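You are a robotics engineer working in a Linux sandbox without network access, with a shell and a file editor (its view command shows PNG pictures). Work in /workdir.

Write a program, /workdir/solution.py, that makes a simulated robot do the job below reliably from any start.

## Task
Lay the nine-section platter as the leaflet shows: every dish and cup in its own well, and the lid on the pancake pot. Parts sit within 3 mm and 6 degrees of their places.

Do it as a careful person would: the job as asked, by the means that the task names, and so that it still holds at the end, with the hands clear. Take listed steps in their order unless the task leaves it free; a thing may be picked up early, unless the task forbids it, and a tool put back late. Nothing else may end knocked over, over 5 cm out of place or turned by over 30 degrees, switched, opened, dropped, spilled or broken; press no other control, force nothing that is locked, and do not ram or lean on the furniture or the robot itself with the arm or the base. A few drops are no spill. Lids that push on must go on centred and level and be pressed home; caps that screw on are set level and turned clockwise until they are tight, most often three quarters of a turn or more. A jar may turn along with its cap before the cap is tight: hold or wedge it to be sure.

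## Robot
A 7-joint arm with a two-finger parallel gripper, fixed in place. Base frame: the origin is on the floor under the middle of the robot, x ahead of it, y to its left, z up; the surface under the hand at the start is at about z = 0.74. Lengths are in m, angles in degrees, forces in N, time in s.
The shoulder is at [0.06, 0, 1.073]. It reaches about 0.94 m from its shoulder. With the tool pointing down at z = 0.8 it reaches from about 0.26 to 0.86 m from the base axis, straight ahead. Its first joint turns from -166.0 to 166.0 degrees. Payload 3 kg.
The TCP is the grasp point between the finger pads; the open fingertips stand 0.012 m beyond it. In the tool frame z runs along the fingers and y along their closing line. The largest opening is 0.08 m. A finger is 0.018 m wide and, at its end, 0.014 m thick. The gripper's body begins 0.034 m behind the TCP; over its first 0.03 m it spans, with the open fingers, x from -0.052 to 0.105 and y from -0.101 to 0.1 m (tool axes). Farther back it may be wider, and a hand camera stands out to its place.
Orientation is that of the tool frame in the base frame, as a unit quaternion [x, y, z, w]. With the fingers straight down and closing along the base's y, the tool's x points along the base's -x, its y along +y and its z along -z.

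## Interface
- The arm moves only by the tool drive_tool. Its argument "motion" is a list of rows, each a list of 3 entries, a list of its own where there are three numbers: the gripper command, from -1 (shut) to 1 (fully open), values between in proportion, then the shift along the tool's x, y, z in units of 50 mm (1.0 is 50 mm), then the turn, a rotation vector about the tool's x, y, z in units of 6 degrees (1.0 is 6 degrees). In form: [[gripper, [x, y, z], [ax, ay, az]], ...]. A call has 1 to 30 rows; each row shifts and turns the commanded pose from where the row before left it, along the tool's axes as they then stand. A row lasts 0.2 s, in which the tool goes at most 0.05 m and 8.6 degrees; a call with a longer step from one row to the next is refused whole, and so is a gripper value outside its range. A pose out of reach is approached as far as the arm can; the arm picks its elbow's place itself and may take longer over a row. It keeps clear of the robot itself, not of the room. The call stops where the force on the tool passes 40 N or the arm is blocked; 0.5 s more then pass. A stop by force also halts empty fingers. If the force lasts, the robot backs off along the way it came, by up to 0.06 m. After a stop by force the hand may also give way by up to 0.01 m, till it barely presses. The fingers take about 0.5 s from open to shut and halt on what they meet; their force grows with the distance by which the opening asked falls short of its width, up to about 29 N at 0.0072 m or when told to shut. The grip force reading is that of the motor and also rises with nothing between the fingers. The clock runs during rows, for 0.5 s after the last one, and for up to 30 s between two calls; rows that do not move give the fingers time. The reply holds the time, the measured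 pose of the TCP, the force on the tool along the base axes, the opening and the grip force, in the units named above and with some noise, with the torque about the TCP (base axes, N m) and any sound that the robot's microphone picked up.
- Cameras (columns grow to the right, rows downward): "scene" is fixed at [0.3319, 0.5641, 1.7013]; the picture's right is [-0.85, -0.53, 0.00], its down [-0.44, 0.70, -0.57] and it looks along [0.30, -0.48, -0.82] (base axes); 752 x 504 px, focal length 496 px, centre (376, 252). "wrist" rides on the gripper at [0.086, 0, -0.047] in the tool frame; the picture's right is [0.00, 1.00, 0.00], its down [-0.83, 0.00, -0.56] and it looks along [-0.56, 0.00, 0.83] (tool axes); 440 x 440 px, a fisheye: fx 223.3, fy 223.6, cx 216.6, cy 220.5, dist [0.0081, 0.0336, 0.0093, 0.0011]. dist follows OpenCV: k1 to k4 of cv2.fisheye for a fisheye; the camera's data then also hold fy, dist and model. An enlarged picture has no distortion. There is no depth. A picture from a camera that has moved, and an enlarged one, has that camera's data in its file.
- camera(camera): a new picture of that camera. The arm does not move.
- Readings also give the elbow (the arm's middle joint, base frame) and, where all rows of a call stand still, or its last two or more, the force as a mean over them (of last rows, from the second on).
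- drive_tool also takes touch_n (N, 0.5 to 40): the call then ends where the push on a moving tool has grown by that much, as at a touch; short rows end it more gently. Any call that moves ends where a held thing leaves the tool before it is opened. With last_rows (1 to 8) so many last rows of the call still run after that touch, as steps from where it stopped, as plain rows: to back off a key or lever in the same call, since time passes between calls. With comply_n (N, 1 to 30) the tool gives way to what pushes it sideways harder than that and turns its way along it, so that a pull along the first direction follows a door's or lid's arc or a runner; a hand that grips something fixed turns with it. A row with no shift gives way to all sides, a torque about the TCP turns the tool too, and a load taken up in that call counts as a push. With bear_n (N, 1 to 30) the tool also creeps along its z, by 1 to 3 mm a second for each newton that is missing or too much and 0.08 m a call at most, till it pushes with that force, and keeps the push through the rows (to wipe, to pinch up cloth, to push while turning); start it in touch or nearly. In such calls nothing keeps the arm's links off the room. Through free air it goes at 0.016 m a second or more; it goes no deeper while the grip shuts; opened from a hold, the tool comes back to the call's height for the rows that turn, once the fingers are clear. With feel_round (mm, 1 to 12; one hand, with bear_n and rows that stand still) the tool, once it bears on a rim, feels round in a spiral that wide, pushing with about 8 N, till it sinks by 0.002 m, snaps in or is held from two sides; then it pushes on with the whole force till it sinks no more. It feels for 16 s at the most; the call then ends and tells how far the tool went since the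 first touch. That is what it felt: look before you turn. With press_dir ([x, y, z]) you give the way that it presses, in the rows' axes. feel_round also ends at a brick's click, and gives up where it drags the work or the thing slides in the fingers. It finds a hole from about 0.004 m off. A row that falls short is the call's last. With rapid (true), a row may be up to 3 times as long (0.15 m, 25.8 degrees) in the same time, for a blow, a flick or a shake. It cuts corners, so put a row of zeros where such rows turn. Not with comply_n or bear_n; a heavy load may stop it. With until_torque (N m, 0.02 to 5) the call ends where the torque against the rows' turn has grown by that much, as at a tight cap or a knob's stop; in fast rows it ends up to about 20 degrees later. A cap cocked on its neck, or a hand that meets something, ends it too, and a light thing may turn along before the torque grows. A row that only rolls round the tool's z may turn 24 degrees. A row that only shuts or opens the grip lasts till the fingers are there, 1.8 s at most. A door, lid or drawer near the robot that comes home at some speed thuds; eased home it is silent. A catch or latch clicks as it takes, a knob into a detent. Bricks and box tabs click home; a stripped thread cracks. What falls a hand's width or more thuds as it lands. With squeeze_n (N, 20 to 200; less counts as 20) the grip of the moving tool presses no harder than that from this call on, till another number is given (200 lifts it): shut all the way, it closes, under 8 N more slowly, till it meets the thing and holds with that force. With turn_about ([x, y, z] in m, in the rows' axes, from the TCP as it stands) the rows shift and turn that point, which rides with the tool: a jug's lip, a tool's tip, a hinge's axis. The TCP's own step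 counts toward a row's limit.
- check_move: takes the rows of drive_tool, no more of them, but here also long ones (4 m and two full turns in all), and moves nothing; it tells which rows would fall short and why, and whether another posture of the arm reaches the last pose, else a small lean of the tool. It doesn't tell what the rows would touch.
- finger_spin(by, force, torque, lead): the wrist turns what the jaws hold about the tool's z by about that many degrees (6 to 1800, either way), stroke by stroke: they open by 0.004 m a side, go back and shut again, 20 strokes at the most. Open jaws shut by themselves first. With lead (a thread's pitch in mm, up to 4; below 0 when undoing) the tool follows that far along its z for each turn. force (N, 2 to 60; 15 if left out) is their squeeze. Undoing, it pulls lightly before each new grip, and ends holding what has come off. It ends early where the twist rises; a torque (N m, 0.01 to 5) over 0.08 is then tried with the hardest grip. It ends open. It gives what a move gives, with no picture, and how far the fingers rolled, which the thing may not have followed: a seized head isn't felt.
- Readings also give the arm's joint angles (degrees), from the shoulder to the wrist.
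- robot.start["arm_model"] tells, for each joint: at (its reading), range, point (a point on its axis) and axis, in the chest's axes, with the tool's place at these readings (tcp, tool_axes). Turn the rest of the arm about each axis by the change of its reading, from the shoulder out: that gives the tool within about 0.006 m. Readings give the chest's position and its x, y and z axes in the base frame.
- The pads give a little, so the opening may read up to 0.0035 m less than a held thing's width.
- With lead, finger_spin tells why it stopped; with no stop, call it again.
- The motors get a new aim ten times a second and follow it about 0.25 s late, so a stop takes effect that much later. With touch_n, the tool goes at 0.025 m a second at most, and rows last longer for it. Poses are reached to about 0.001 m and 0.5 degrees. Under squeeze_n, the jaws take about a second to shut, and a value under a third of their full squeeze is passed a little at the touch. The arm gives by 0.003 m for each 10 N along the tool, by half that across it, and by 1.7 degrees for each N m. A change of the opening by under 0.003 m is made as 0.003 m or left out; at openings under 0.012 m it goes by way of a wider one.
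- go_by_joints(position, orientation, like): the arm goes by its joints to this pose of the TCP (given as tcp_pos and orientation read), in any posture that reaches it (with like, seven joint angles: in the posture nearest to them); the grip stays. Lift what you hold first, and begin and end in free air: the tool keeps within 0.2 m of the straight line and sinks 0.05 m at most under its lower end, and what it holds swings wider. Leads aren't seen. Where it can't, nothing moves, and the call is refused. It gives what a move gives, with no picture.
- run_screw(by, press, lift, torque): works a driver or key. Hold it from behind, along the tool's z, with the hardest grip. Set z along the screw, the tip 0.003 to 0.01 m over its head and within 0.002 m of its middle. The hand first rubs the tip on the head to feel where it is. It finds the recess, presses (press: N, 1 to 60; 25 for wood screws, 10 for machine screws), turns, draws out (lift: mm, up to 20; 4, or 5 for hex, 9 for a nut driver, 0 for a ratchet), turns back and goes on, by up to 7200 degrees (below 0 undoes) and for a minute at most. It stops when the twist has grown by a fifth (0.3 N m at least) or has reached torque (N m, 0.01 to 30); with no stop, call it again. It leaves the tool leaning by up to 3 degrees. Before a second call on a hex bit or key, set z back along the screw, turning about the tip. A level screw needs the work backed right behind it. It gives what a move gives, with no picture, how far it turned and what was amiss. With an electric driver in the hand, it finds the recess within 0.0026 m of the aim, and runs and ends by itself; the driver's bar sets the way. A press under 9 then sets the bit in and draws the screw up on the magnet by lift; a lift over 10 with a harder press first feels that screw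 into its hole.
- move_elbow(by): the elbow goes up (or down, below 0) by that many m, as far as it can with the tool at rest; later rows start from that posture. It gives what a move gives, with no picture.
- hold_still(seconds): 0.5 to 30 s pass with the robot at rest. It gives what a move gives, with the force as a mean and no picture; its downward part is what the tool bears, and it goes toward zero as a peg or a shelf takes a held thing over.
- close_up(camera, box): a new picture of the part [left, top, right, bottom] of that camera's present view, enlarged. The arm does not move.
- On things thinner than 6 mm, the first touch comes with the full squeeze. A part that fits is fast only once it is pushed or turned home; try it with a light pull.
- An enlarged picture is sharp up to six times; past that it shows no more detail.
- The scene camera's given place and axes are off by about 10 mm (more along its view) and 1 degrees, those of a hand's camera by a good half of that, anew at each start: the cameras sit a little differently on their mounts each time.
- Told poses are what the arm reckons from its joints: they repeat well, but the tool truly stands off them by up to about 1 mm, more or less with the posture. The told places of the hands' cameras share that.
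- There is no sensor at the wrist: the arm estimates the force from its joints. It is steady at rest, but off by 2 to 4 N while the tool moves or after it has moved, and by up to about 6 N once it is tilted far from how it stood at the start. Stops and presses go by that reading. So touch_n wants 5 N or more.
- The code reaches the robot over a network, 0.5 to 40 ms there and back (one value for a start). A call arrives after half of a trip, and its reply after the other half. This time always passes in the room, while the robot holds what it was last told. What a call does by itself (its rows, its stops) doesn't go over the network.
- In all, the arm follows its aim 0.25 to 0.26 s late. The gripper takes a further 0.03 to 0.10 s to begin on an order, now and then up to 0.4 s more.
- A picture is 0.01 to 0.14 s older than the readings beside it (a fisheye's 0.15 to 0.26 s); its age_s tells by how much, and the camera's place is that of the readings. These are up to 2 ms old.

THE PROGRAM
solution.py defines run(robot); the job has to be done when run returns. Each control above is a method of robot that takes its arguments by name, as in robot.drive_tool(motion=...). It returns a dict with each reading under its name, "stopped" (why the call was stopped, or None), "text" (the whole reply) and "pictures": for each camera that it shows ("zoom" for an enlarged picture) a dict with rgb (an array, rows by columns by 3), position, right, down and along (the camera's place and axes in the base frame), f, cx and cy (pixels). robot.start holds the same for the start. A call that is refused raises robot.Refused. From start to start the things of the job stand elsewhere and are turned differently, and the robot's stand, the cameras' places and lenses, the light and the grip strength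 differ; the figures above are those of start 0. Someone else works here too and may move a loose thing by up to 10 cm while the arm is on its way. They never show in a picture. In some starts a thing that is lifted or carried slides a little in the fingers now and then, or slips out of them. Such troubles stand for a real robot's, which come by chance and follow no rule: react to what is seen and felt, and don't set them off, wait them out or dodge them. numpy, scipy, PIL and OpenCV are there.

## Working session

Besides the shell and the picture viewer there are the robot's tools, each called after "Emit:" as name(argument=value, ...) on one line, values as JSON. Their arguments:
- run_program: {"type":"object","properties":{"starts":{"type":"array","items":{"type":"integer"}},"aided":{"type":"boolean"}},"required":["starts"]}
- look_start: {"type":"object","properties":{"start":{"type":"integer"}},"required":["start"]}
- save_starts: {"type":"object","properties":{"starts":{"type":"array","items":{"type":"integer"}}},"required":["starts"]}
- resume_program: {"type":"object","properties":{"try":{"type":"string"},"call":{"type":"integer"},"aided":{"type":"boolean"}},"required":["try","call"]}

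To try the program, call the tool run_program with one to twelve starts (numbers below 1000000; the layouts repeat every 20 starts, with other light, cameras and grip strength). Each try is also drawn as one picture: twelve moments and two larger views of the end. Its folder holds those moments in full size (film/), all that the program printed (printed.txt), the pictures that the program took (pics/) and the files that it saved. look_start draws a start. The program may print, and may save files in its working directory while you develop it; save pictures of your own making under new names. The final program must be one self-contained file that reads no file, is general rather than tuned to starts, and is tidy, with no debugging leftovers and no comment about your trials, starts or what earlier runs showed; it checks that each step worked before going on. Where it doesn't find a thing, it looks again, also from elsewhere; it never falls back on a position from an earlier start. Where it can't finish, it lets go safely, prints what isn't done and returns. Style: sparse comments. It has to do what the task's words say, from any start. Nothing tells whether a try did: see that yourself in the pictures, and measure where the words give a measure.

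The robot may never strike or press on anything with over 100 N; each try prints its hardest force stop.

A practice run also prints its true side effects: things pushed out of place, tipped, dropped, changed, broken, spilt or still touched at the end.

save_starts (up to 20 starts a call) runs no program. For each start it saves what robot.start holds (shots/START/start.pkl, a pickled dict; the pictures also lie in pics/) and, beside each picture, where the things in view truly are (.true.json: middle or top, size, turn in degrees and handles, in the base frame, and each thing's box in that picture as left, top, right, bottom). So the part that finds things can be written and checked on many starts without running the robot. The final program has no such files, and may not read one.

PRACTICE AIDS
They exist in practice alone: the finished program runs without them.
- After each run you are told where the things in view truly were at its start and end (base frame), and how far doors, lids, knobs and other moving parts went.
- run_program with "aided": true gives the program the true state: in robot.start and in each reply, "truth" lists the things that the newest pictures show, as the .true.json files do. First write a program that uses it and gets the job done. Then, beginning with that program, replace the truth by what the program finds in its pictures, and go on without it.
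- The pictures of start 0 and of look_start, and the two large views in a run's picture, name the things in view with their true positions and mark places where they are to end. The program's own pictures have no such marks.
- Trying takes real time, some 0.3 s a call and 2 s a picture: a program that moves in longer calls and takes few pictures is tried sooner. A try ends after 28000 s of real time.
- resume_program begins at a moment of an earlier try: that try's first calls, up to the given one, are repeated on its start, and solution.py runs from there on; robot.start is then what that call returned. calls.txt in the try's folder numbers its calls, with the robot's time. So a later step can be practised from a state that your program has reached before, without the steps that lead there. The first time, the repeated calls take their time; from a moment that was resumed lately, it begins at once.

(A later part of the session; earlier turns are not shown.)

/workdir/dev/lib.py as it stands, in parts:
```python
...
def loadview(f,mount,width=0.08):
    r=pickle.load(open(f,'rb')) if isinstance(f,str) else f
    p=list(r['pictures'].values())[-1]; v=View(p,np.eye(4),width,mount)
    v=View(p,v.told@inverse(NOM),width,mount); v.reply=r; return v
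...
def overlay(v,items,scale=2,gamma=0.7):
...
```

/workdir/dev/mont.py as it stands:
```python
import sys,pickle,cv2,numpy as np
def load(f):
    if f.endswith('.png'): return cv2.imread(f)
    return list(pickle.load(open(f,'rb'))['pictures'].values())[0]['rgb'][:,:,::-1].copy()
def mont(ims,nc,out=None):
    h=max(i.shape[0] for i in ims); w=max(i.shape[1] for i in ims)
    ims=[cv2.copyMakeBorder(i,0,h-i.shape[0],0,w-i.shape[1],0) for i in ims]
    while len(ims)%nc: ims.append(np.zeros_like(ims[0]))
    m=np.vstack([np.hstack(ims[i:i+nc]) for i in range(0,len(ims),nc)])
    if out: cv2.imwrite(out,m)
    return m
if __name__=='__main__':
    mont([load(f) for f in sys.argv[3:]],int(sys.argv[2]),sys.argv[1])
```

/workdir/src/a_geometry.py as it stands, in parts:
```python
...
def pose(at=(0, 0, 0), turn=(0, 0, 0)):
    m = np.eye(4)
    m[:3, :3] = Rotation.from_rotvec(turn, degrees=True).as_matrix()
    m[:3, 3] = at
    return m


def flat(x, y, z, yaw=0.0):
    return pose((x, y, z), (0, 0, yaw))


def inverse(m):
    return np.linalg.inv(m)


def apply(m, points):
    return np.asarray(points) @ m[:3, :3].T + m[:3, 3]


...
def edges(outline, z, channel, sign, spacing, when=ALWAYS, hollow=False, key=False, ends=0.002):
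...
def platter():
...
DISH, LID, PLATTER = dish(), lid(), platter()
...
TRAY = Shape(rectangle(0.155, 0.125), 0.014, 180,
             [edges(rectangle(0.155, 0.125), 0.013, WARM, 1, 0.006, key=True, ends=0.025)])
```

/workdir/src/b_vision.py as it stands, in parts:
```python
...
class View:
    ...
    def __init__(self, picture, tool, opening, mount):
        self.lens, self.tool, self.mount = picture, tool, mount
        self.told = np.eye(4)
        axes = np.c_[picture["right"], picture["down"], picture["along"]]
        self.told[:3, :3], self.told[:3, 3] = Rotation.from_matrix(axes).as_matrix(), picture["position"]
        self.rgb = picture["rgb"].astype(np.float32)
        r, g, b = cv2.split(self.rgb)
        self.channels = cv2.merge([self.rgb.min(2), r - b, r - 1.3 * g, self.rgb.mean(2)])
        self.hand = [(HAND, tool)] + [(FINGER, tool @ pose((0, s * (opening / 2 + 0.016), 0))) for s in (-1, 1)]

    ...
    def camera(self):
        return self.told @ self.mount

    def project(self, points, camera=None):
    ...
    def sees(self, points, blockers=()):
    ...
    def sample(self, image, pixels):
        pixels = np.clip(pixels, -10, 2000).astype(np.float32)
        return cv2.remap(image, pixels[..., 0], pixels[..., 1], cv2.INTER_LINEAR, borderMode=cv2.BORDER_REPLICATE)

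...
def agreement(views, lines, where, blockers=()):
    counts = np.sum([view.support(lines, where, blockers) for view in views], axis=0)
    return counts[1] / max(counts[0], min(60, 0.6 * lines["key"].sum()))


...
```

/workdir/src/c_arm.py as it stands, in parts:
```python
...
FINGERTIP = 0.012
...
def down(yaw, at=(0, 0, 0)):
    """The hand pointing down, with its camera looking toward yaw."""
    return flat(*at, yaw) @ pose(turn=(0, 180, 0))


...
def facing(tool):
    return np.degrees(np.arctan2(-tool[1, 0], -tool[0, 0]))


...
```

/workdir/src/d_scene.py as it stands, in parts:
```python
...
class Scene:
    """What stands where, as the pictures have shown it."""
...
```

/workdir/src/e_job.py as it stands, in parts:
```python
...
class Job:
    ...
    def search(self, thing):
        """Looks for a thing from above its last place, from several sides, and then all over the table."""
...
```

```bash
cd /workdir; grep -E "platter False" runs/008_start0/log.txt | cut -c1-100 | head -24;  grep -E "platter False" runs/008_start3/log.txt | cut -c1-100 | head -14; grep -B3 "not seen in the fingers" runs/008_start0/log.txt | cut -c1-170 | head -40
```

```text
308  377.8   platter False [587.7 13.8 740.2] y-22.8 t0.1 n33 a0.14 TRUE [587.  15. 740.] y-22.0 t0
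324  405.4   platter False [586.4 14.2 740.5] y-22.3 t0.0 n33 a0.77 TRUE [587.  15. 740.] y-22.0 t0
392  504.4   platter False [588.8 13.5 740.4] y-22.2 t0.0 n36 a0.39 TRUE [587.  15. 740.] y-22.0 t0
404  522.2   platter False [586.9 13.2 740.6] y-22.2 t0.1 n28 a0.88 TRUE [587.  15. 740.] y-22.0 t0
420  551.4   platter False [586.6 13.9 740.3] y-22.5 t0.0 n20 a0.91 TRUE [587.  15. 740.] y-22.0 t0
440  583.6   platter False [586.8 13.2 740.6] y-22.2 t0.1 n22 a0.86 TRUE [587.  15. 740.] y-22.0 t0
460  615.1   platter False [587.3 12.7 740.8] y-22.2 t0.1 n24 a0.59 TRUE [587.  15. 740.] y-22.0 t0
505  695.0   platter False [586.6 13.0 740.6] y-22.2 t0.1 n20 a0.84 TRUE [587.  15. 740.] y-22.0 t0
521  723.8   platter False [586.4 13.8 740.6] y-22.2 t0.1 n33 a0.88 TRUE [587.  15. 740.] y-22.0 t0
537  748.2   platter False [586.4 13.8 740.4] y-22.2 t0.1 n33 a0.83 TRUE [587.  15. 740.] y-22.0 t0
583  814.9   platter False [587.0 13.6 740.3] y-22.2 t0.1 n26 a0.47 TRUE [587.  15. 740.] y-22.0 t0
871 1163.2   platter False [587.7 13.2 740.2] y-22.1 t0.0 n20 a0.74 TRUE [587.  15. 740.] y-22.0 t0
887 1191.2   platter False [587.9 13.1 739.8] y-22.1 t0.0 n20 a0.75 TRUE [587.  15. 740.] y-22.0 t0
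919 1248.5   platter False [587.5 13.2 740.1] y-22.2 t0.0 n23 a0.78 TRUE [587.  15. 740.] y-22.0 t0
935 1276.3   platter False [587.3 12.5 739.8] y-22.1 t0.0 n18 a0.38 TRUE [587.  15. 740.] y-22.0 t0
955 1308.5   platter False [587.3 13.0 740.3] y-22.1 t0.0 n19 a0.95 TRUE [587.  15. 740.] y-22.0 t0
971 1337.3   platter False [587.2 13.2 740.2] y-22.2 t0.0 n20 a0.87 TRUE [587.  15. 740.] y-22.0 t0
1234 1643.2   platter False [587.8 13.3 740.0] y-22.1 t0.0 n20 a0.79 TRUE [587.  15. 740.] y-22.0 t0
1254 1675.4   platter False [587.8 13.1 740.1] y-22.1 t0.0 n20 a0.80 TRUE [587.  15. 740.] y-22.0 t0
305  385.5   platter False [591.4 164.3 740.4] y32.5 t0.1 n41 a0.66 TRUE [592. 164. 740.] y-58.0 t0
481  574.4   platter False [591.7 165.4 740.3] y32.3 t0.1 n69 a0.32 TRUE [592. 164. 740.] y-58.0 t0
485  579.9   platter False [592.7 164.5 739.8] y32.4 t0.0 n52 a0.25 TRUE [592. 164. 740.] y-58.0 t0
489  585.5   platter False [592.7 164.6 739.8] y32.4 t0.0 n52 a0.26 TRUE [592. 164. 740.] y-58.0 t0
493  591.0   platter False [592.5 164.6 739.6] y32.4 t0.0 n50 a0.26 TRUE [592. 164. 740.] y-58.0 t0
508  615.0   platter False [592.4 164.9 739.8] y32.5 t0.1 n71 a0.20 TRUE [592. 164. 740.] y-58.0 t0
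512  620.5   platter False [592.6 164.6 739.5] y32.4 t0.0 n52 a0.27 TRUE [592. 164. 740.] y-58.0 t0
516  626.0   platter False [592.4 164.9 739.5] y32.4 t0.0 n52 a0.25 TRUE [592. 164. 740.] y-58.0 t0
520  631.6   platter False [592.5 165.0 739.8] y32.4 t0.0 n51 a0.27 TRUE [592. 164. 740.] y-58.0 t0
535  655.8   platter False [592.4 164.8 739.8] y32.5 t0.0 n71 a0.18 TRUE [592. 164. 740.] y-58.0 t0
539  661.4   platter False [592.6 164.9 739.7] y32.4 t0.0 n52 a0.30 TRUE [592. 164. 740.] y-58.0 t0
543  666.9   platter False [592.7 164.5 739.7] y32.4 t0.0 n52 a0.28 TRUE [592. 164. 740.] y-58.0 t0
547  672.4   platter False [592.3 164.8 739.7] y32.4 t0.0 n52 a0.29 TRUE [592. 164. 740.] y-58.0 t0
562  696.5   platter False [592.5 164.9 739.7] y32.4 t0.1 n71 a0.28 TRUE [592. 164. 740.] y-58.0 t0
348  443.3  move True [ 527.3 -400.4  827. ] psi -90 tw 49 err [-0.4 -0.2 -0.4]  w 0.0517
349  446.4  move True [ 527.3 -400.4  772. ] psi -90 tw 49 err [-0.5 -0.2 -0.6] {'touch_n': 6.0} w 0.0517
351  449.4  move True [ 527.  -400.5  825. ] psi -90 tw 49 err [0.1 0.6 0.2]  w 0.0334
352  449.4 TROUBLE it is not seen in the fingers
--
487  663.5   hold [-0.4  0.1 27.8] lean [0.7 0.1] yaw 0.0 a0.67 w 0.0331 [489.8 430.8 796.7] y-21.7 t0.8 TRUE [489. 431. 796.] y-148.0 t0
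487  663.5 PUT chilli paste cup
488  667.0  move True [715.8  67.2 825. ] psi 23 tw -17 err [-0.1  0.2 -0.3]  w 0.0331
489  667.0 TROUBLE it is not seen in the fingers
--
548  766.0   hold [-1.1  0.2 28. ] lean [0.2 0.1] yaw 0.0 a0.96 w 0.0333 [535.1 -240.0 796.7] y-127.3 t0.3 TRUE [ 535. -239.  797.] y35.0 t0
548  766.0 PUT mustard cup
549  768.2  move True [ 639.7 -115.3  825.1] psi -22 tw 11 err [-0.1  0.3  0.1]  w 0.0333
550  768.2 TROUBLE it is not seen in the fingers
--
607  853.6  move True [498.3 352.1 826.7] psi 150 tw -111 err [0.  0.1 0.2]  w 0.0357
608  856.7  move True [499.8 351.4 771.7] psi 150 tw -111 err [-0.3  0.   0.2] {'touch_n': 6.0} w 0.0357
610  859.9  move True [499.6 351.4 832.2] psi 150 tw -111 err [-0.1 -0.3 -0.1]  w 0.0163
611  859.9 TROUBLE it is not seen in the fingers
--
618  870.9  move True [498.3 352.  826.7] psi 150 tw -111 err [-0.2 -0.3 -0.2]  w 0.0353
619  874.0  move True [499.9 351.3 771.8] psi 150 tw -111 err [-0.4  0.1 -0.2] {'touch_n': 6.0} w 0.0353
621  877.2  move True [499.7 351.4 832.2] psi 150 tw -111 err [ 0.  -0.7 -0.1]  w 0.0163
622  877.2 TROUBLE it is not seen in the fingers
--
629  887.7  move True [498.6 352.  826.7] psi 150 tw -111 err [ 0.2 -0.5 -0.3]  w 0.0353
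630  890.8  move True [500.1 351.3 771.7] psi 150 tw -111 err [-0.7 -0.  -0.2] {'touch_n': 6.0} w 0.0353
632  894.0  move True [499.7 351.3 832.2] psi 150 tw -111 err [-0.1 -0.2  0.1]  w 0.0163
633  894.0 TROUBLE it is not seen in the fingers
--
640  904.1  move True [498.7 351.8 826.7] psi 150 tw -111 err [-0.4  0.   0. ]  w 0.0353
641  907.2  move True [500.3 351.1 771.7] psi 150 tw -111 err [ 0.3 -0.2 -0.1] {'touch_n': 6.0} w 0.0353
643  910.4  move True [500.5 351.  832.2] psi 150 tw -111 err [ 0.9 -0.3 -0.1]  w 0.0163
644  910.4 TROUBLE it is not seen in the fingers
--
651  920.8  move True [498.9 352.2 826.7] psi 150 tw -111 err [-0.3  0.1  0.2]  w 0.0353
652  924.0  move True [500.3 351.7 771.7] psi 150 tw -111 err [ 0.1 -0.4  0.3] {'touch_n': 6.0} w 0.0353
654  927.2  move True [500.4 351.4 832.1] psi 150 tw -111 err [-0.5 -0.  -0.9]  w 0.0163
655  927.2 TROUBLE it is not seen in the fingers
--
```

```bash
cd /workdir; cat >> dev/lib.py <<'E'

import re
def loadpic(run,n):
    f='%s/pics/%03d_wrist'%(run,n); p=json.load(open(f+'.json')); p['rgb']=cv2.imread(f+'.png')[:,:,::-1].copy(); return p
_P=r'\[(\S+) (\S+) (\S+)\] y(\S+) t(\S+)'
def _ps(m): return flat(float(m[0])/1000,float(m[1])/1000,float(m[2])/1000,float(m[3]))
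class Run:
    """log of a run: per picture call what was measured"""
    def __init__(s,run):
        s.run=run; s.ev={}; s.width={}; s.load={}; s.laid={}; w=0.08; cur=None; laid=set(); s.mount=np.eye(4)
        for l in open(run+'/log.txt'):
            t=l.split()
            if len(t)<3 or not t[0].isdigit(): continue
            n=int(t[0]); k=t[2]
            if k=='move': w=float(t[-1])
            if k=='PICK': cur=' '.join(t[3:]); laid=laid-{cur}
            if k=='RELEASE':
                o=re.search(_P,l).groups()
                if abs(float(o[0]))+abs(float(o[1]))<8: laid=laid|{cur}
                cur=None
            if k=='SURVEY':
                a=re.findall(r'\[([^\]]*)\]',l); s.mount=pose(np.array(a[0].split(),float)/1000,np.array(a[1].split(),float))
            s.width[n]=w; s.load[n]=cur; s.laid[n]=laid
            if k=='measure':
                name=re.match(r'(.*?) (None|\[)',l.split('measure ')[1]).group(1); ps=re.findall(_P,l)
                s.ev.setdefault(n,[]).append(('measure',name,_ps(ps[0]),'None' not in l,l))
            if k=='platter': s.ev.setdefault(n,[]).append(('platter','platter',_ps(re.findall(_P,l)[0]),t[3]=='True',l))
            if k=='hold': s.ev.setdefault(n,[]).append(('hold',cur,_ps(re.findall(_P,l)[0]),True,l))
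            if k=='TROUBLE' and 'seen in the fingers' in l: s.ev.setdefault(n,[]).append(('hold',cur,None,False,l))
    def has(s,n): return os.path.exists('%s/pics/%03d_wrist.png'%(s.run,n))
    def view(s,n): return loadview({'pictures':{'wrist':loadpic(s.run,n)}},s.mount,s.width.get(n,0.08))
    def solids(s,n,P):
        sc=Scene(); sc.platter.where=P; out=[]
        for p in sc.parts:
            p.where=p.target
            if p.name in s.laid[n]: out.append(p.solid)
        return out
SH={p.name:p.shape for p in Scene().parts}; SH['tray']=TRAY
def nominal_held(sh): return inverse(down(90,(0,0,sh.height-sh.depth+FINGERTIP)))
def label(im,t): cv2.putText(im,t,(5,20),0,0.6,(0,0,0),3); cv2.putText(im,t,(5,20),0,0.6,(255,255,255),1); return im
E
cat > dev/t6.py <<'E'
from lib import *
R0,R3=Run('runs/008_start0'),Run('runs/008_start3')
ims=[]
for R,n in [(R0,308),(R0,392),(R0,420),(R0,583),(R3,481),(R3,485)]:
    v=R.view(n); ev=R.ev[n]; P=[e for e in ev if e[0]=='platter'][0][2]; h=[e for e in ev if e[0]=='hold'][0]
    b=R.solids(n,P)+[(SH[h[1]].body,h[2])]
    ims.append(label(overlay(v,[(PLATTER.edges,P,b),(SH[h[1]].held_edges,h[2])],1.5),f'{n}'))
mont(ims,3,'pics/t6.png')
ims=[]
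for R,n in [(R0,352),(R0,489),(R0,550),(R0,611),(R3,[k for k in R3.ev if R3.ev[k][0][:2]==('hold','lid')][0]),(R0,16)]:
    v=R.view(n); it=[]
    if R.load[n]: sh=SH[R.load[n]]; it=[(sh.held_edges,v.tool@nominal_held(sh))]
    ims.append(label(overlay(v,it,1.5),f'{n}'))
mont(ims,3,'pics/t6b.png')
E
python3 dev/t6.py
```

```text
Traceback (most recent call last):
  File "/workdir/dev/t6.py", line 5, in <module>
    v=R.view(n); ev=R.ev[n]; P=[e for e in ev if e[0]=='platter'][0][2]; h=[e for e in ev if e[0]=='hold'][0]
  File "/workdir/dev/lib.py", line 52, in view
    def view(s,n): return loadview({'pictures':{'wrist':loadpic(s.run,n)}},s.mount,s.width.get(n,0.08))
                                                        ~~~~~~~^^^^^^^^^
  File "/workdir/dev/lib.py", line 25, in loadpic
    f='%s/pics/%03d_wrist'%(run,n); p=json.load(open(f+'.json')); p['rgb']=cv2.imread(f+'.png')[:,:,::-1].copy(); return p
                                                ~~~~^^^^^^^^^^^
FileNotFoundError: [Errno 2] No such file or directory: 'runs/008_start0/pics/392_wrist.json'
```

View /workdir/pics/t6.png

```text
The path /workdir/pics/t6.png does not exist. Please provide a valid path.
```

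View /workdir/pics/t6b.png

```text
The path /workdir/pics/t6b.png does not exist. Please provide a valid path.
```

```bash
cd /workdir; ls runs/008_start0/pics/*wrist.png | sed 's/.*\///;s/_.*//' | sort -n | tr '\n' ' ' | cut -c1-900; echo; grep camera runs/008_start0/calls.txt | cut -d' ' -f1 | tr '\n' ' ' | cut -c1-900; echo; grep -c camera runs/008_start*/calls.txt; ls runs/008_start0/pics/*wrist.png | wc -l;  ls runs/008_start3/pics/*wrist.png | wc -l
```

```text
000 002 004 007 010 012 015 018 021 032 035 041 044 047 053 056 062 065 068 074 077 083 085 089 094 097 104 106 112 114 118 124 126 132 134 138 143 145 151 153 157 162 165 170 173 176 181 183 186 188 190 192 194 196 198 200 203 205 207 209 211 213 215 217 220 222 224 226 228 230 232 234 237 239 241 243 245 247 249 251 253 256 258 260 262 264 266 268 270 272 275 277 279 281 283 285 287 289 291 293 296 298 300 302 304 306 308 310 312 314 317 319 321 323 325 327 329 331 333 336 341 343 346 353 358 360 364 370 376 378 381 386 388 394 400 405 407 411 416 418 423 425 428 434 436 438 443 445 448 455 460 462 465 472 477 479 482 486 493 498 500 503 507 514 519 521 524 531 536 538 544 549 552 555 561 566 568 571 578 583 585 588 594 599 602 608 613 615 618 623 625 631 633 636 642 647 649 652 657 660 665 671 676 682 687 694 699 705 710 716 721 728 733 739 741 743 745 747 749 751 753 755 757 760 762 

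2 4 6 8 10 12 14 16 25 27 32 34 37 42 44 49 51 54 59 61 66 68 71 76 78 84 86 91 93 96 101 103 108 110 113 118 120 125 127 130 135 137 142 144 147 152 154 156 158 160 162 164 166 168 170 172 174 176 178 180 182 184 186 188 190 192 194 196 198 200 202 204 206 208 210 212 214 216 218 220 222 224 226 228 230 232 234 236 238 240 242 244 246 248 250 252 254 256 258 260 262 264 266 268 270 272 274 276 278 280 282 284 286 288 290 292 294 296 298 303 305 308 314 319 321 324 330 335 337 340 345 347 352 358 363 365 368 373 375 380 382 385 390 392 394 399 401 404 410 415 417 420 426 431 433 436 440 446 451 453 456 460 466 471 473 476 482 487 489 495 500 502 505 511 516 518 521 527 532 534 537 543 548 550 556 561 563 566 571 573 578 580 583 589 594 596 599 604 606 611 617 622 628 633 639 644 650 655 661 666 672 677 683 685 687 689 691 693 695 697 699 701 703 705 707 709 711 713 715 717 719 721 723 72

runs/008_start0/calls.txt:459
runs/008_start3/calls.txt:998
460
999
```

```bash
cd /workdir; python3 - <<'E'
p='dev/lib.py'; s=open(p).read()
s=s.replace('''def loadpic(run,n):
    f='%s/pics/%03d_wrist'%(run,n);''','''_maps={}
def picmap(run):
    if run not in _maps:
        calls=[int(l.split()[0]) for l in open(run+'/calls.txt') if 'camera' in l]
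        files=sorted(int(os.path.basename(f).split('_')[0]) for f in glob.glob(run+'/pics/*_wrist.png'))[1:]
        _maps[run]=dict(zip(calls,files))
    return _maps[run]
def loadpic(run,n):
    f='%s/pics/%03d_wrist'%(run,picmap(run)[n]);''')
s=s.replace("return os.path.exists('%s/pics/%03d_wrist.png'%(s.run,n))","return n in picmap(s.run)")
open(p,'w').write(s)
E
python3 dev/t6.py
```

```text
Traceback (most recent call last):
  File "/workdir/dev/t6.py", line 5, in <module>
    v=R.view(n); ev=R.ev[n]; P=[e for e in ev if e[0]=='platter'][0][2]; h=[e for e in ev if e[0]=='hold'][0]
                                                                           ~~~~~~~~~~~~~~~~~~~~~~~~~~~~~~~^^^
IndexError: list index out of range
```

View /workdir/pics/t6.png

```text
The path /workdir/pics/t6.png does not exist. Please provide a valid path.
```

View /workdir/pics/t6b.png

```text
The path /workdir/pics/t6b.png does not exist. Please provide a valid path.
```

```bash
cd /workdir; sed -i "s/h=\[e for e in ev if e\[0\]=='hold'\]\[0\]/h=([e for e in ev if e[0]=='hold']+[(0,'lid',flat(0,0,0))])[0]/" dev/t6.py; python3 dev/t6.py; sed -n '/^ *478 /,/^ *494 /p' runs/008_start3/log.txt | cut -c1-160
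```

```text
478  571.8  move True [374.7 429.9 825. ] psi 0 tw 54 err [ 0.1 -0.2  0.5]  w 0.0333
479  571.8   hold [-1.   0.3 28.1] lean [ 0.1 -0.1] yaw 0.0 a0.93 w 0.0333 [375.8 430.0 797.4] y-89.8 t0.1 TRUE [376. 429. 798.] y2.0 t0
479  571.8 PUT pesto cup
480  574.4  move True [453.9 196.3 825.2] psi -28 tw 54 err [-0.5 -0.1 -1.6]  w 0.0333
481  574.4   hold [-0.4  0.4 27.9] lean [-0.5 -0.1] yaw 0.0 a0.97 w 0.0333 [453.9 196.5 795.7] y-117.8 t0.8 TRUE [454. 196. 796.] y-26.0 t0
481  574.4   platter False [591.7 165.4 740.3] y32.3 t0.1 n69 a0.32 TRUE [592. 164. 740.] y-58.0 t0
481  574.4 FIND_PLATTER
482  576.9  move True [ 591.7  165.4 1000. ] psi -0 tw 17 err [-0.8 -0.5 -0.1]  w 0.0333
483  576.9   platter True [592.7 164.5 739.8] y32.4 t0.0 n251 a0.93 TRUE [592. 164. 740.] y-58.0 t0
484  579.9  move True [455.2 194.8 825.1] psi 2 tw 24 err [ 0.5  0.2 -0.2]  w 0.0333
485  579.9   hold [-0.8  0.4 28.4] lean [-0.4 -0.2] yaw 0.0 a0.95 w 0.0333 [456.9 195.4 796.5] y-87.6 t0.5 TRUE [457. 195. 797.] y4.0 t1
485  579.9   platter False [592.7 164.5 739.8] y32.4 t0.0 n52 a0.25 TRUE [592. 164. 740.] y-58.0 t0
485  579.9 FIND_PLATTER
486  582.5  move True [ 592.7  164.5 1000. ] psi -0 tw 17 err [-0.4  0.3 -0.3]  w 0.0333
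487  582.5   platter True [592.7 164.6 739.8] y32.4 t0.0 n251 a0.94 TRUE [592. 164. 740.] y-58.0 t0
488  585.5  move True [454.9 194.8 825.5] psi 2 tw 24 err [ 0.6 -0.6 -0.1]  w 0.0333
489  585.5   hold [-0.3  0.4 28.1] lean [-0.3 -0.3] yaw 0.0 a0.95 w 0.0333 [456.0 194.6 797.3] y-87.7 t0.2 TRUE [456. 194. 797.] y4.0 t0
489  585.5   platter False [592.7 164.6 739.8] y32.4 t0.0 n52 a0.26 TRUE [592. 164. 740.] y-58.0 t0
489  585.5 FIND_PLATTER
490  588.0  move True [ 592.7  164.6 1000. ] psi -0 tw 17 err [ 0.4  0.3 -0.2]  w 0.0333
491  588.0   platter True [592.5 164.6 739.6] y32.4 t0.0 n251 a0.93 TRUE [592. 164. 740.] y-58.0 t0
492  591.0  move True [455.2 194.9 825.2] psi 2 tw 24 err [-0.2  0.1  0.2]  w 0.0333
493  591.0   hold [-0.6  0.6 28.1] lean [-0.4 -0.3] yaw 0.0 a0.97 w 0.0333 [455.6 195.5 797.3] y-87.9 t0.3 TRUE [456. 195. 798.] y4.0 t0
493  591.0   platter False [592.5 164.6 739.6] y32.4 t0.0 n50 a0.26 TRUE [592. 164. 740.] y-58.0 t0
493  591.0 FIND_PLATTER
494  593.5  move True [ 592.5  164.6 1000. ] psi -0 tw 17 err [-0.5  0.4 -0.1]  w 0.0333
```

View /workdir/pics/t6.png

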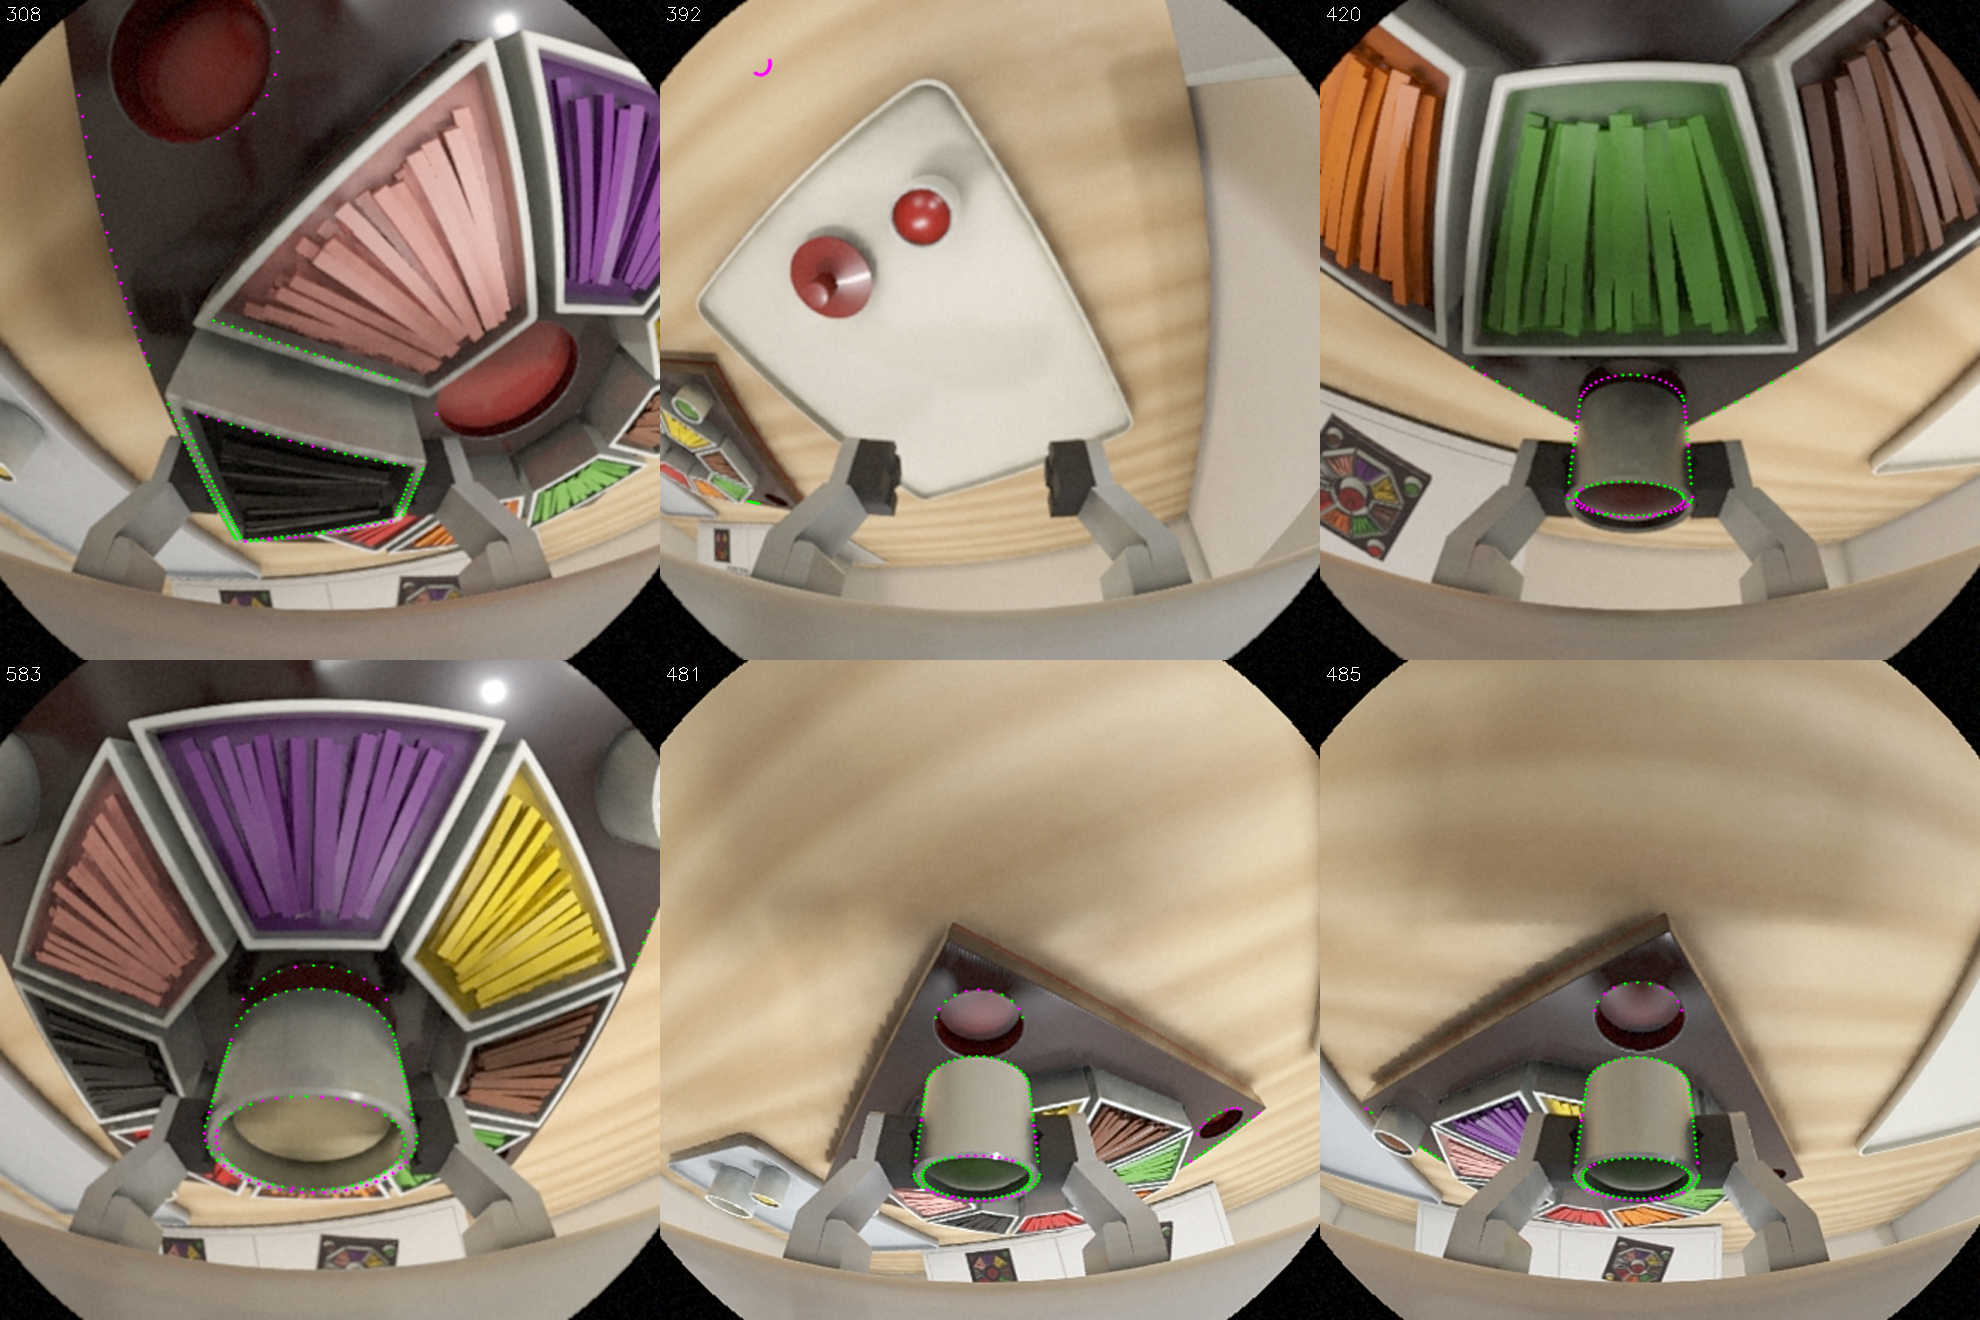

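View /workdir/pics/t6b.png

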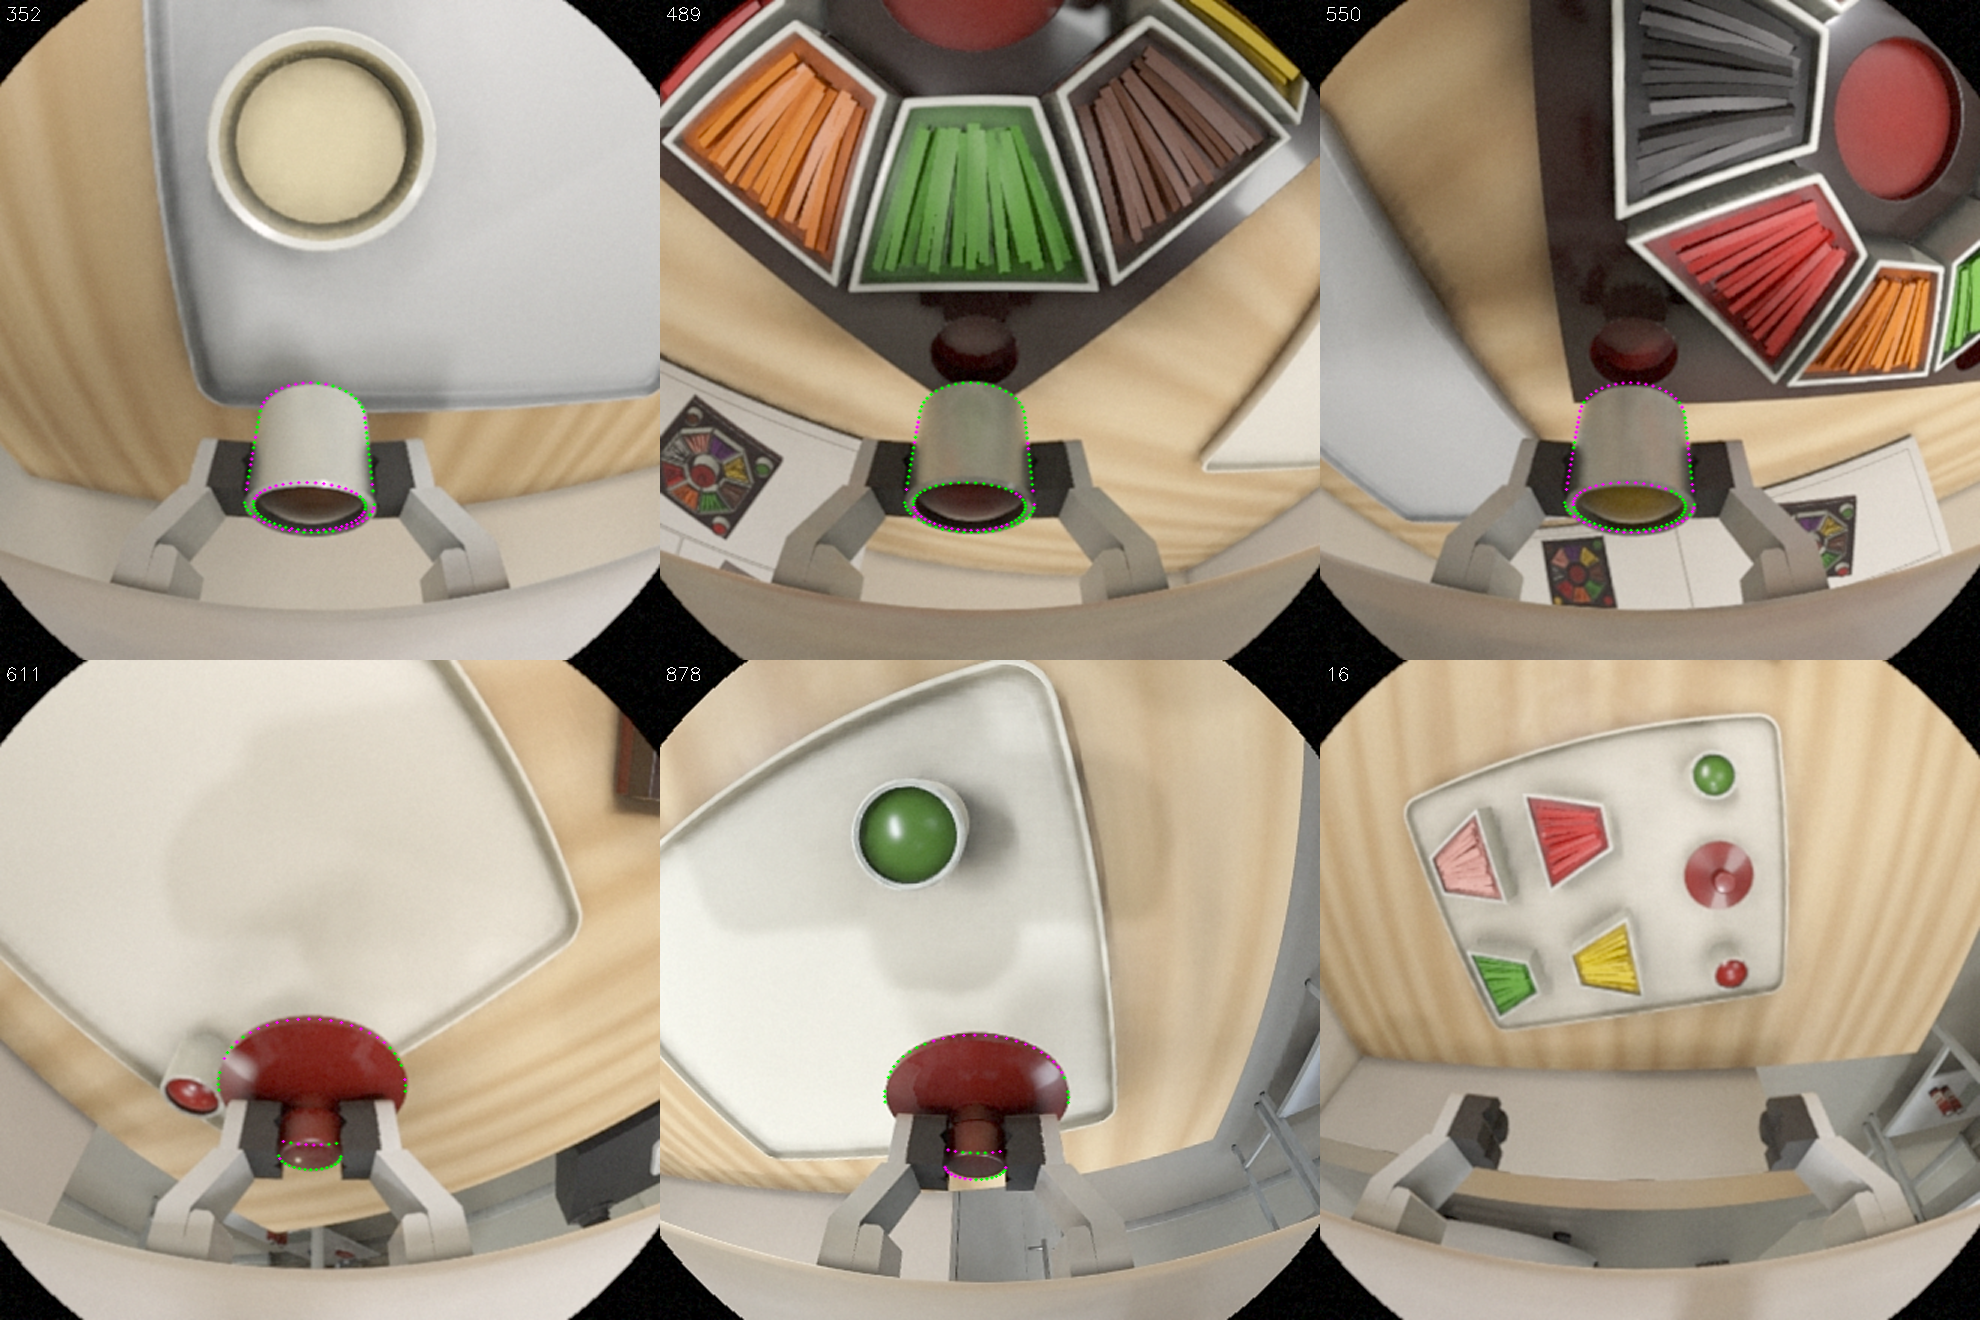

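```bash
cd /workdir; cat > dev/t7.py <<'E'
from lib import *
data=[]
for run in sys.argv[1:]:
    R=Run(run); last={}
    for n,ev in R.ev.items():
        v=None
        for e in ev:
            if e[0]!='measure' or e[1]=='tray': continue
            m=re.search(r'TRUE \[\s*(\S+)\s+(\S+)',e[4])
            if m and np.hypot(float(m[1])-e[2][0,3]*1000,float(m[2])-e[2][1,3]*1000)>4: continue
            v=v or R.view(n); sh=SH[e[1]]
            if agreement([v],sh.edges,e[2])<0.75: continue
            key=(e[1],*np.round(v.tool[:3,3],2),round(facing(v.tool)/10))
            if key in last: continue
            last[key]=1
            rim=sh.edges[sh.edges['key']]; S=[]
            for pts in (sh.filling,rim['at']+0.0012*rim['out']):
                pts=apply(e[2],pts); pts=pts[v.sees(pts)]; S.append(v.sample(v.rgb,v.project(pts)[None])[0])
            data.append((e[1],run,n,*S,np.linalg.norm(v.camera[:3,3]-e[2][:3,3])))
pickle.dump(data,open('dev/col.pkl','wb'))
for name in SH:
    d=[x for x in data if x[0]==name]
    if not d: continue
    f=np.array([np.median(x[3],0)/np.median(x[4],0) for x in d])
    print('%-17s'%name,len(d),'med',np.median(f,0),'min',f.min(0),'max',f.max(0))
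E
python3 dev/t7.py runs/008_start0 runs/008_start3
```

```text
cucumber dish     13 med [0.46 0.75 0.29] min [0.37 0.65 0.26] max [0.53 0.83 0.36]
carrot dish       15 med [0.9  0.46 0.19] min [0.68 0.3  0.12] max [1.12 0.65 0.27]
egg yolk dish     15 med [0.98 0.84 0.21] min [0.91 0.77 0.19] max [1.05 0.92 0.27]
beef dish         14 med [0.45 0.28 0.23] min [0.38 0.22 0.16] max [0.64 0.42 0.34]
shrimp dish       13 med [1.01 0.74 0.72] min [0.96 0.62 0.6 ] max [1.08 0.8  0.78]
cabbage dish      10 med [0.41 0.23 0.48] min [0.37 0.19 0.42] max [0.55 0.31 0.63]
pepper dish       21 med [0.81 0.23 0.22] min [0.65 0.16 0.15] max [0.9  0.28 0.28]
mushroom dish     14 med [0.23 0.22 0.22] min [0.15 0.14 0.15] max [0.3  0.28 0.29]
bean paste cup    13 med [0.41 0.25 0.17] min [0.37 0.22 0.15] max [0.47 0.28 0.21]
pesto cup         29 med [0.37 0.58 0.24] min [0.32 0.52 0.2 ] max [0.46 0.66 0.35]
chilli paste cup  19 med [0.77 0.19 0.18] min [0.66 0.17 0.15] max [0.84 0.29 0.28]
mustard cup       11 med [1.03 0.84 0.19] min [0.88 0.67 0.14] max [1.1  0.93 0.25]
pancake pot       18 med [0.98 0.91 0.75] min [0.88 0.78 0.59] max [1.04 0.96 0.81]
lid               42 med [0.81 0.36 0.37] min [0.62 0.27 0.28] max [0.98 0.62 0.61]
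```

```bash
cd /workdir; cat > dev/t8.py <<'E'
from lib import *
data=pickle.load(open('dev/col.pkl','rb'))
def f(x):
    a,b=np.median(x[3],0),np.median(x[4],0)
    return np.log((a+8)/((a[1] if x[0]=='lid' else b)+8))
proto={n:np.median([f(x) for x in data if x[0]==n],0) for n in SH if n!='tray'}
for n,p in proto.items(): print(n,p)
for w in (1,0.6,0.45,0.3):
    def d(a,b):
        e=a-b; return np.linalg.norm(e-(1-w)*e.mean())
    out=[]
    for x in data:
        own=d(f(x),proto[x[0]]); oth=[(d(f(x),p),n) for n,p in proto.items() if SH[n] is SH[x[0]] and n!=x[0]]
        out.append((own,min(oth)[0]-own if oth else 9,x[0],min(oth)[1] if oth else ''))
    print(w,'own',[(round(o[0],2),o[2]) for o in sorted(out)[-4:]],'margin',[(round(o[1],2),o[2],o[3]) for o in sorted(out,key=lambda o:o[1])[:4]])
E
python3 dev/t8.py | sed 's/np.float32//g'
```

```text
cucumber dish [-0.72 -0.27 -1.11]
carrot dish [-0.11 -0.74 -1.51]
egg yolk dish [-0.02 -0.17 -1.38]
beef dish [-0.75 -1.16 -1.36]
shrimp dish [ 0.01 -0.28 -0.31]
cabbage dish [-0.84 -1.33 -0.69]
pepper dish [-0.2  -1.36 -1.39]
mushroom dish [-1.37 -1.4  -1.38]
bean paste cup [-0.8  -1.24 -1.56]
pesto cup [-0.91 -0.51 -1.31]
chilli paste cup [-0.24 -1.45 -1.55]
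mustard cup [ 0.03 -0.17 -1.45]
pancake pot [-0.02 -0.09 -0.28]
lid [ 0.82  0.   -0.06]
1 own [((0.53), 'carrot dish'), ((0.59), 'carrot dish'), ((0.59), 'mushroom dish'), ((0.6), 'beef dish')] margin [((-0.18), 'carrot dish', 'egg yolk dish'), ((-0.03), 'carrot dish', 'pepper dish'), ((-0.03), 'carrot dish', 'pepper dish'), ((-0.0), 'carrot dish', 'pepper dish')]
0.6 own [((0.35), 'mushroom dish'), ((0.36), 'carrot dish'), ((0.36), 'beef dish'), ((0.37), 'chilli paste cup')] margin [((0.01), 'carrot dish', 'egg yolk dish'), ((0.15), 'carrot dish', 'pepper dish'), ((0.15), 'chilli paste cup', 'bean paste cup'), ((0.15), 'chilli paste cup', 'bean paste cup')]
0.45 own [((0.28), 'carrot dish'), ((0.29), 'chilli paste cup'), ((0.31), 'chilli paste cup'), ((0.33), 'chilli paste cup')] margin [((0.08), 'carrot dish', 'egg yolk dish'), ((0.12), 'chilli paste cup', 'bean paste cup'), ((0.13), 'chilli paste cup', 'bean paste cup'), ((0.15), 'chilli paste cup', 'bean paste cup')]
0.3 own [((0.24), 'bean paste cup'), ((0.27), 'chilli paste cup'), ((0.29), 'chilli paste cup'), ((0.29), 'chilli paste cup')] margin [((0.1), 'chilli paste cup', 'bean paste cup'), ((0.11), 'chilli paste cup', 'bean paste cup'), ((0.14), 'beef dish', 'mushroom dish'), ((0.14), 'chilli paste cup', 'bean paste cup')]
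```

```bash
cd /workdir; cat > dev/t8.py <<'E'
from lib import *
data=pickle.load(open('dev/col.pkl','rb'))
def mk(frac,off):
    def f(x):
        s=x[3]; sat=s.min(1)/(s.max(1)+1); s=s[np.argsort(sat)[:max(4,int(frac*len(s)))]]
        a,b=np.median(s,0),np.median(x[4],0)
        b=a[1] if x[0]=='lid' else b
        return np.log(a/b+off)
    return f
for frac in (1,0.5):
  for off in (0.04,0.15,0.3):
    f=mk(frac,off); F=[f(x) for x in data]
    proto={n:np.median([q for x,q in zip(data,F) if x[0]==n],0) for n in SH if n!='tray'}
    for w in (0.5,0.35):
        def d(a,b):
            e=a-b; return np.linalg.norm(e-(1-w)*e.mean())
        out=[]
        for x,q in zip(data,F):
            own=d(q,proto[x[0]]); oth=[(d(q,p),n) for n,p in proto.items() if SH[n] is SH[x[0]] and n!=x[0]]
            out.append((own,own/min(oth)[0] if oth else 0,x[0][:7],min(oth)[1][:7] if oth else '',x[1][-1],x[2]))
        print(frac,off,w,'own',[(round(float(o[0]),2),o[2]) for o in sorted(out)[-2:]],'ratio',[(round(float(o[1]),2),*o[2:]) for o in sorted(out,key=lambda o:-o[1])[:4]])
E
python3 dev/t8.py
```

```text
1 0.04 0.5 own [(0.32, 'chilli '), (0.36, 'chilli ')] ratio [(0.75, 'carrot ', 'egg yol', '0', 683), (0.72, 'chilli ', 'bean pa', '3', 16), (0.67, 'chilli ', 'bean pa', '0', 606), (0.62, 'chilli ', 'bean pa', '0', 672)]
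1 0.04 0.35 own [(0.29, 'chilli '), (0.32, 'chilli ')] ratio [(0.74, 'chilli ', 'bean pa', '3', 16), (0.68, 'chilli ', 'bean pa', '0', 606), (0.62, 'chilli ', 'bean pa', '0', 672), (0.58, 'chilli ', 'bean pa', '3', 25)]
1 0.15 0.5 own [(0.24, 'beef di'), (0.25, 'chilli ')] ratio [(0.73, 'carrot ', 'egg yol', '0', 683), (0.67, 'carrot ', 'pepper ', '3', 60), (0.65, 'carrot ', 'pepper ', '3', 64), (0.62, 'chilli ', 'bean pa', '3', 16)]
1 0.15 0.35 own [(0.2, 'chilli '), (0.23, 'chilli ')] ratio [(0.61, 'chilli ', 'bean pa', '3', 16), (0.57, 'chilli ', 'bean pa', '0', 606), (0.54, 'carrot ', 'egg yol', '0', 683), (0.53, 'beef di', 'mushroo', '3', 219)]
1 0.3 0.5 own [(0.18, 'carrot '), (0.19, 'beef di')] ratio [(0.74, 'carrot ', 'pepper ', '3', 60), (0.73, 'carrot ', 'egg yol', '0', 683), (0.71, 'carrot ', 'pepper ', '3', 64), (0.66, 'carrot ', 'pepper ', '3', 154)]
1 0.3 0.35 own [(0.16, 'chilli '), (0.17, 'lid')] ratio [(0.57, 'carrot ', 'pepper ', '3', 60), (0.54, 'carrot ', 'egg yol', '0', 683), (0.53, 'beef di', 'mushroo', '3', 219), (0.53, 'carrot ', 'pepper ', '3', 64)]
0.5 0.04 0.5 own [(0.35, 'carrot '), (0.42, 'carrot ')] ratio [(1.13, 'carrot ', 'egg yol', '0', 683), (0.68, 'beef di', 'shrimp ', '0', 683), (0.53, 'carrot ', 'pepper ', '3', 60), (0.52, 'mushroo', 'beef di', '0', 44)]
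0.5 0.04 0.35 own [(0.28, 'lid'), (0.31, 'carrot ')] ratio [(0.86, 'carrot ', 'egg yol', '0', 683), (0.64, 'beef di', 'shrimp ', '0', 683), (0.43, 'pepper ', 'beef di', '0', 25), (0.43, 'beef di', 'shrimp ', '0', 685)]
0.5 0.15 0.5 own [(0.27, 'lid'), (0.32, 'carrot ')] ratio [(1.08, 'carrot ', 'egg yol', '0', 683), (0.63, 'beef di', 'shrimp ', '0', 683), (0.57, 'carrot ', 'pepper ', '3', 60), (0.54, 'carrot ', 'pepper ', '3', 154)]
0.5 0.15 0.35 own [(0.26, 'lid'), (0.27, 'lid')] ratio [(0.81, 'carrot ', 'egg yol', '0', 683), (0.61, 'beef di', 'shrimp ', '0', 683), (0.44, 'carrot ', 'egg yol', '0', 14), (0.43, 'beef di', 'mushroo', '3', 219)]
0.5 0.3 0.5 own [(0.25, 'carrot '), (0.26, 'lid')] ratio [(1.07, 'carrot ', 'egg yol', '0', 683), (0.65, 'carrot ', 'pepper ', '3', 60), (0.62, 'carrot ', 'pepper ', '3', 154), (0.6, 'beef di', 'shrimp ', '0', 683)]
0.5 0.3 0.35 own [(0.25, 'lid'), (0.25, 'lid')] ratio [(0.81, 'carrot ', 'egg yol', '0', 683), (0.59, 'beef di', 'shrimp ', '0', 683), (0.48, 'carrot ', 'pepper ', '3', 60), (0.46, 'beef di', 'mushroo', '3', 219)]
```

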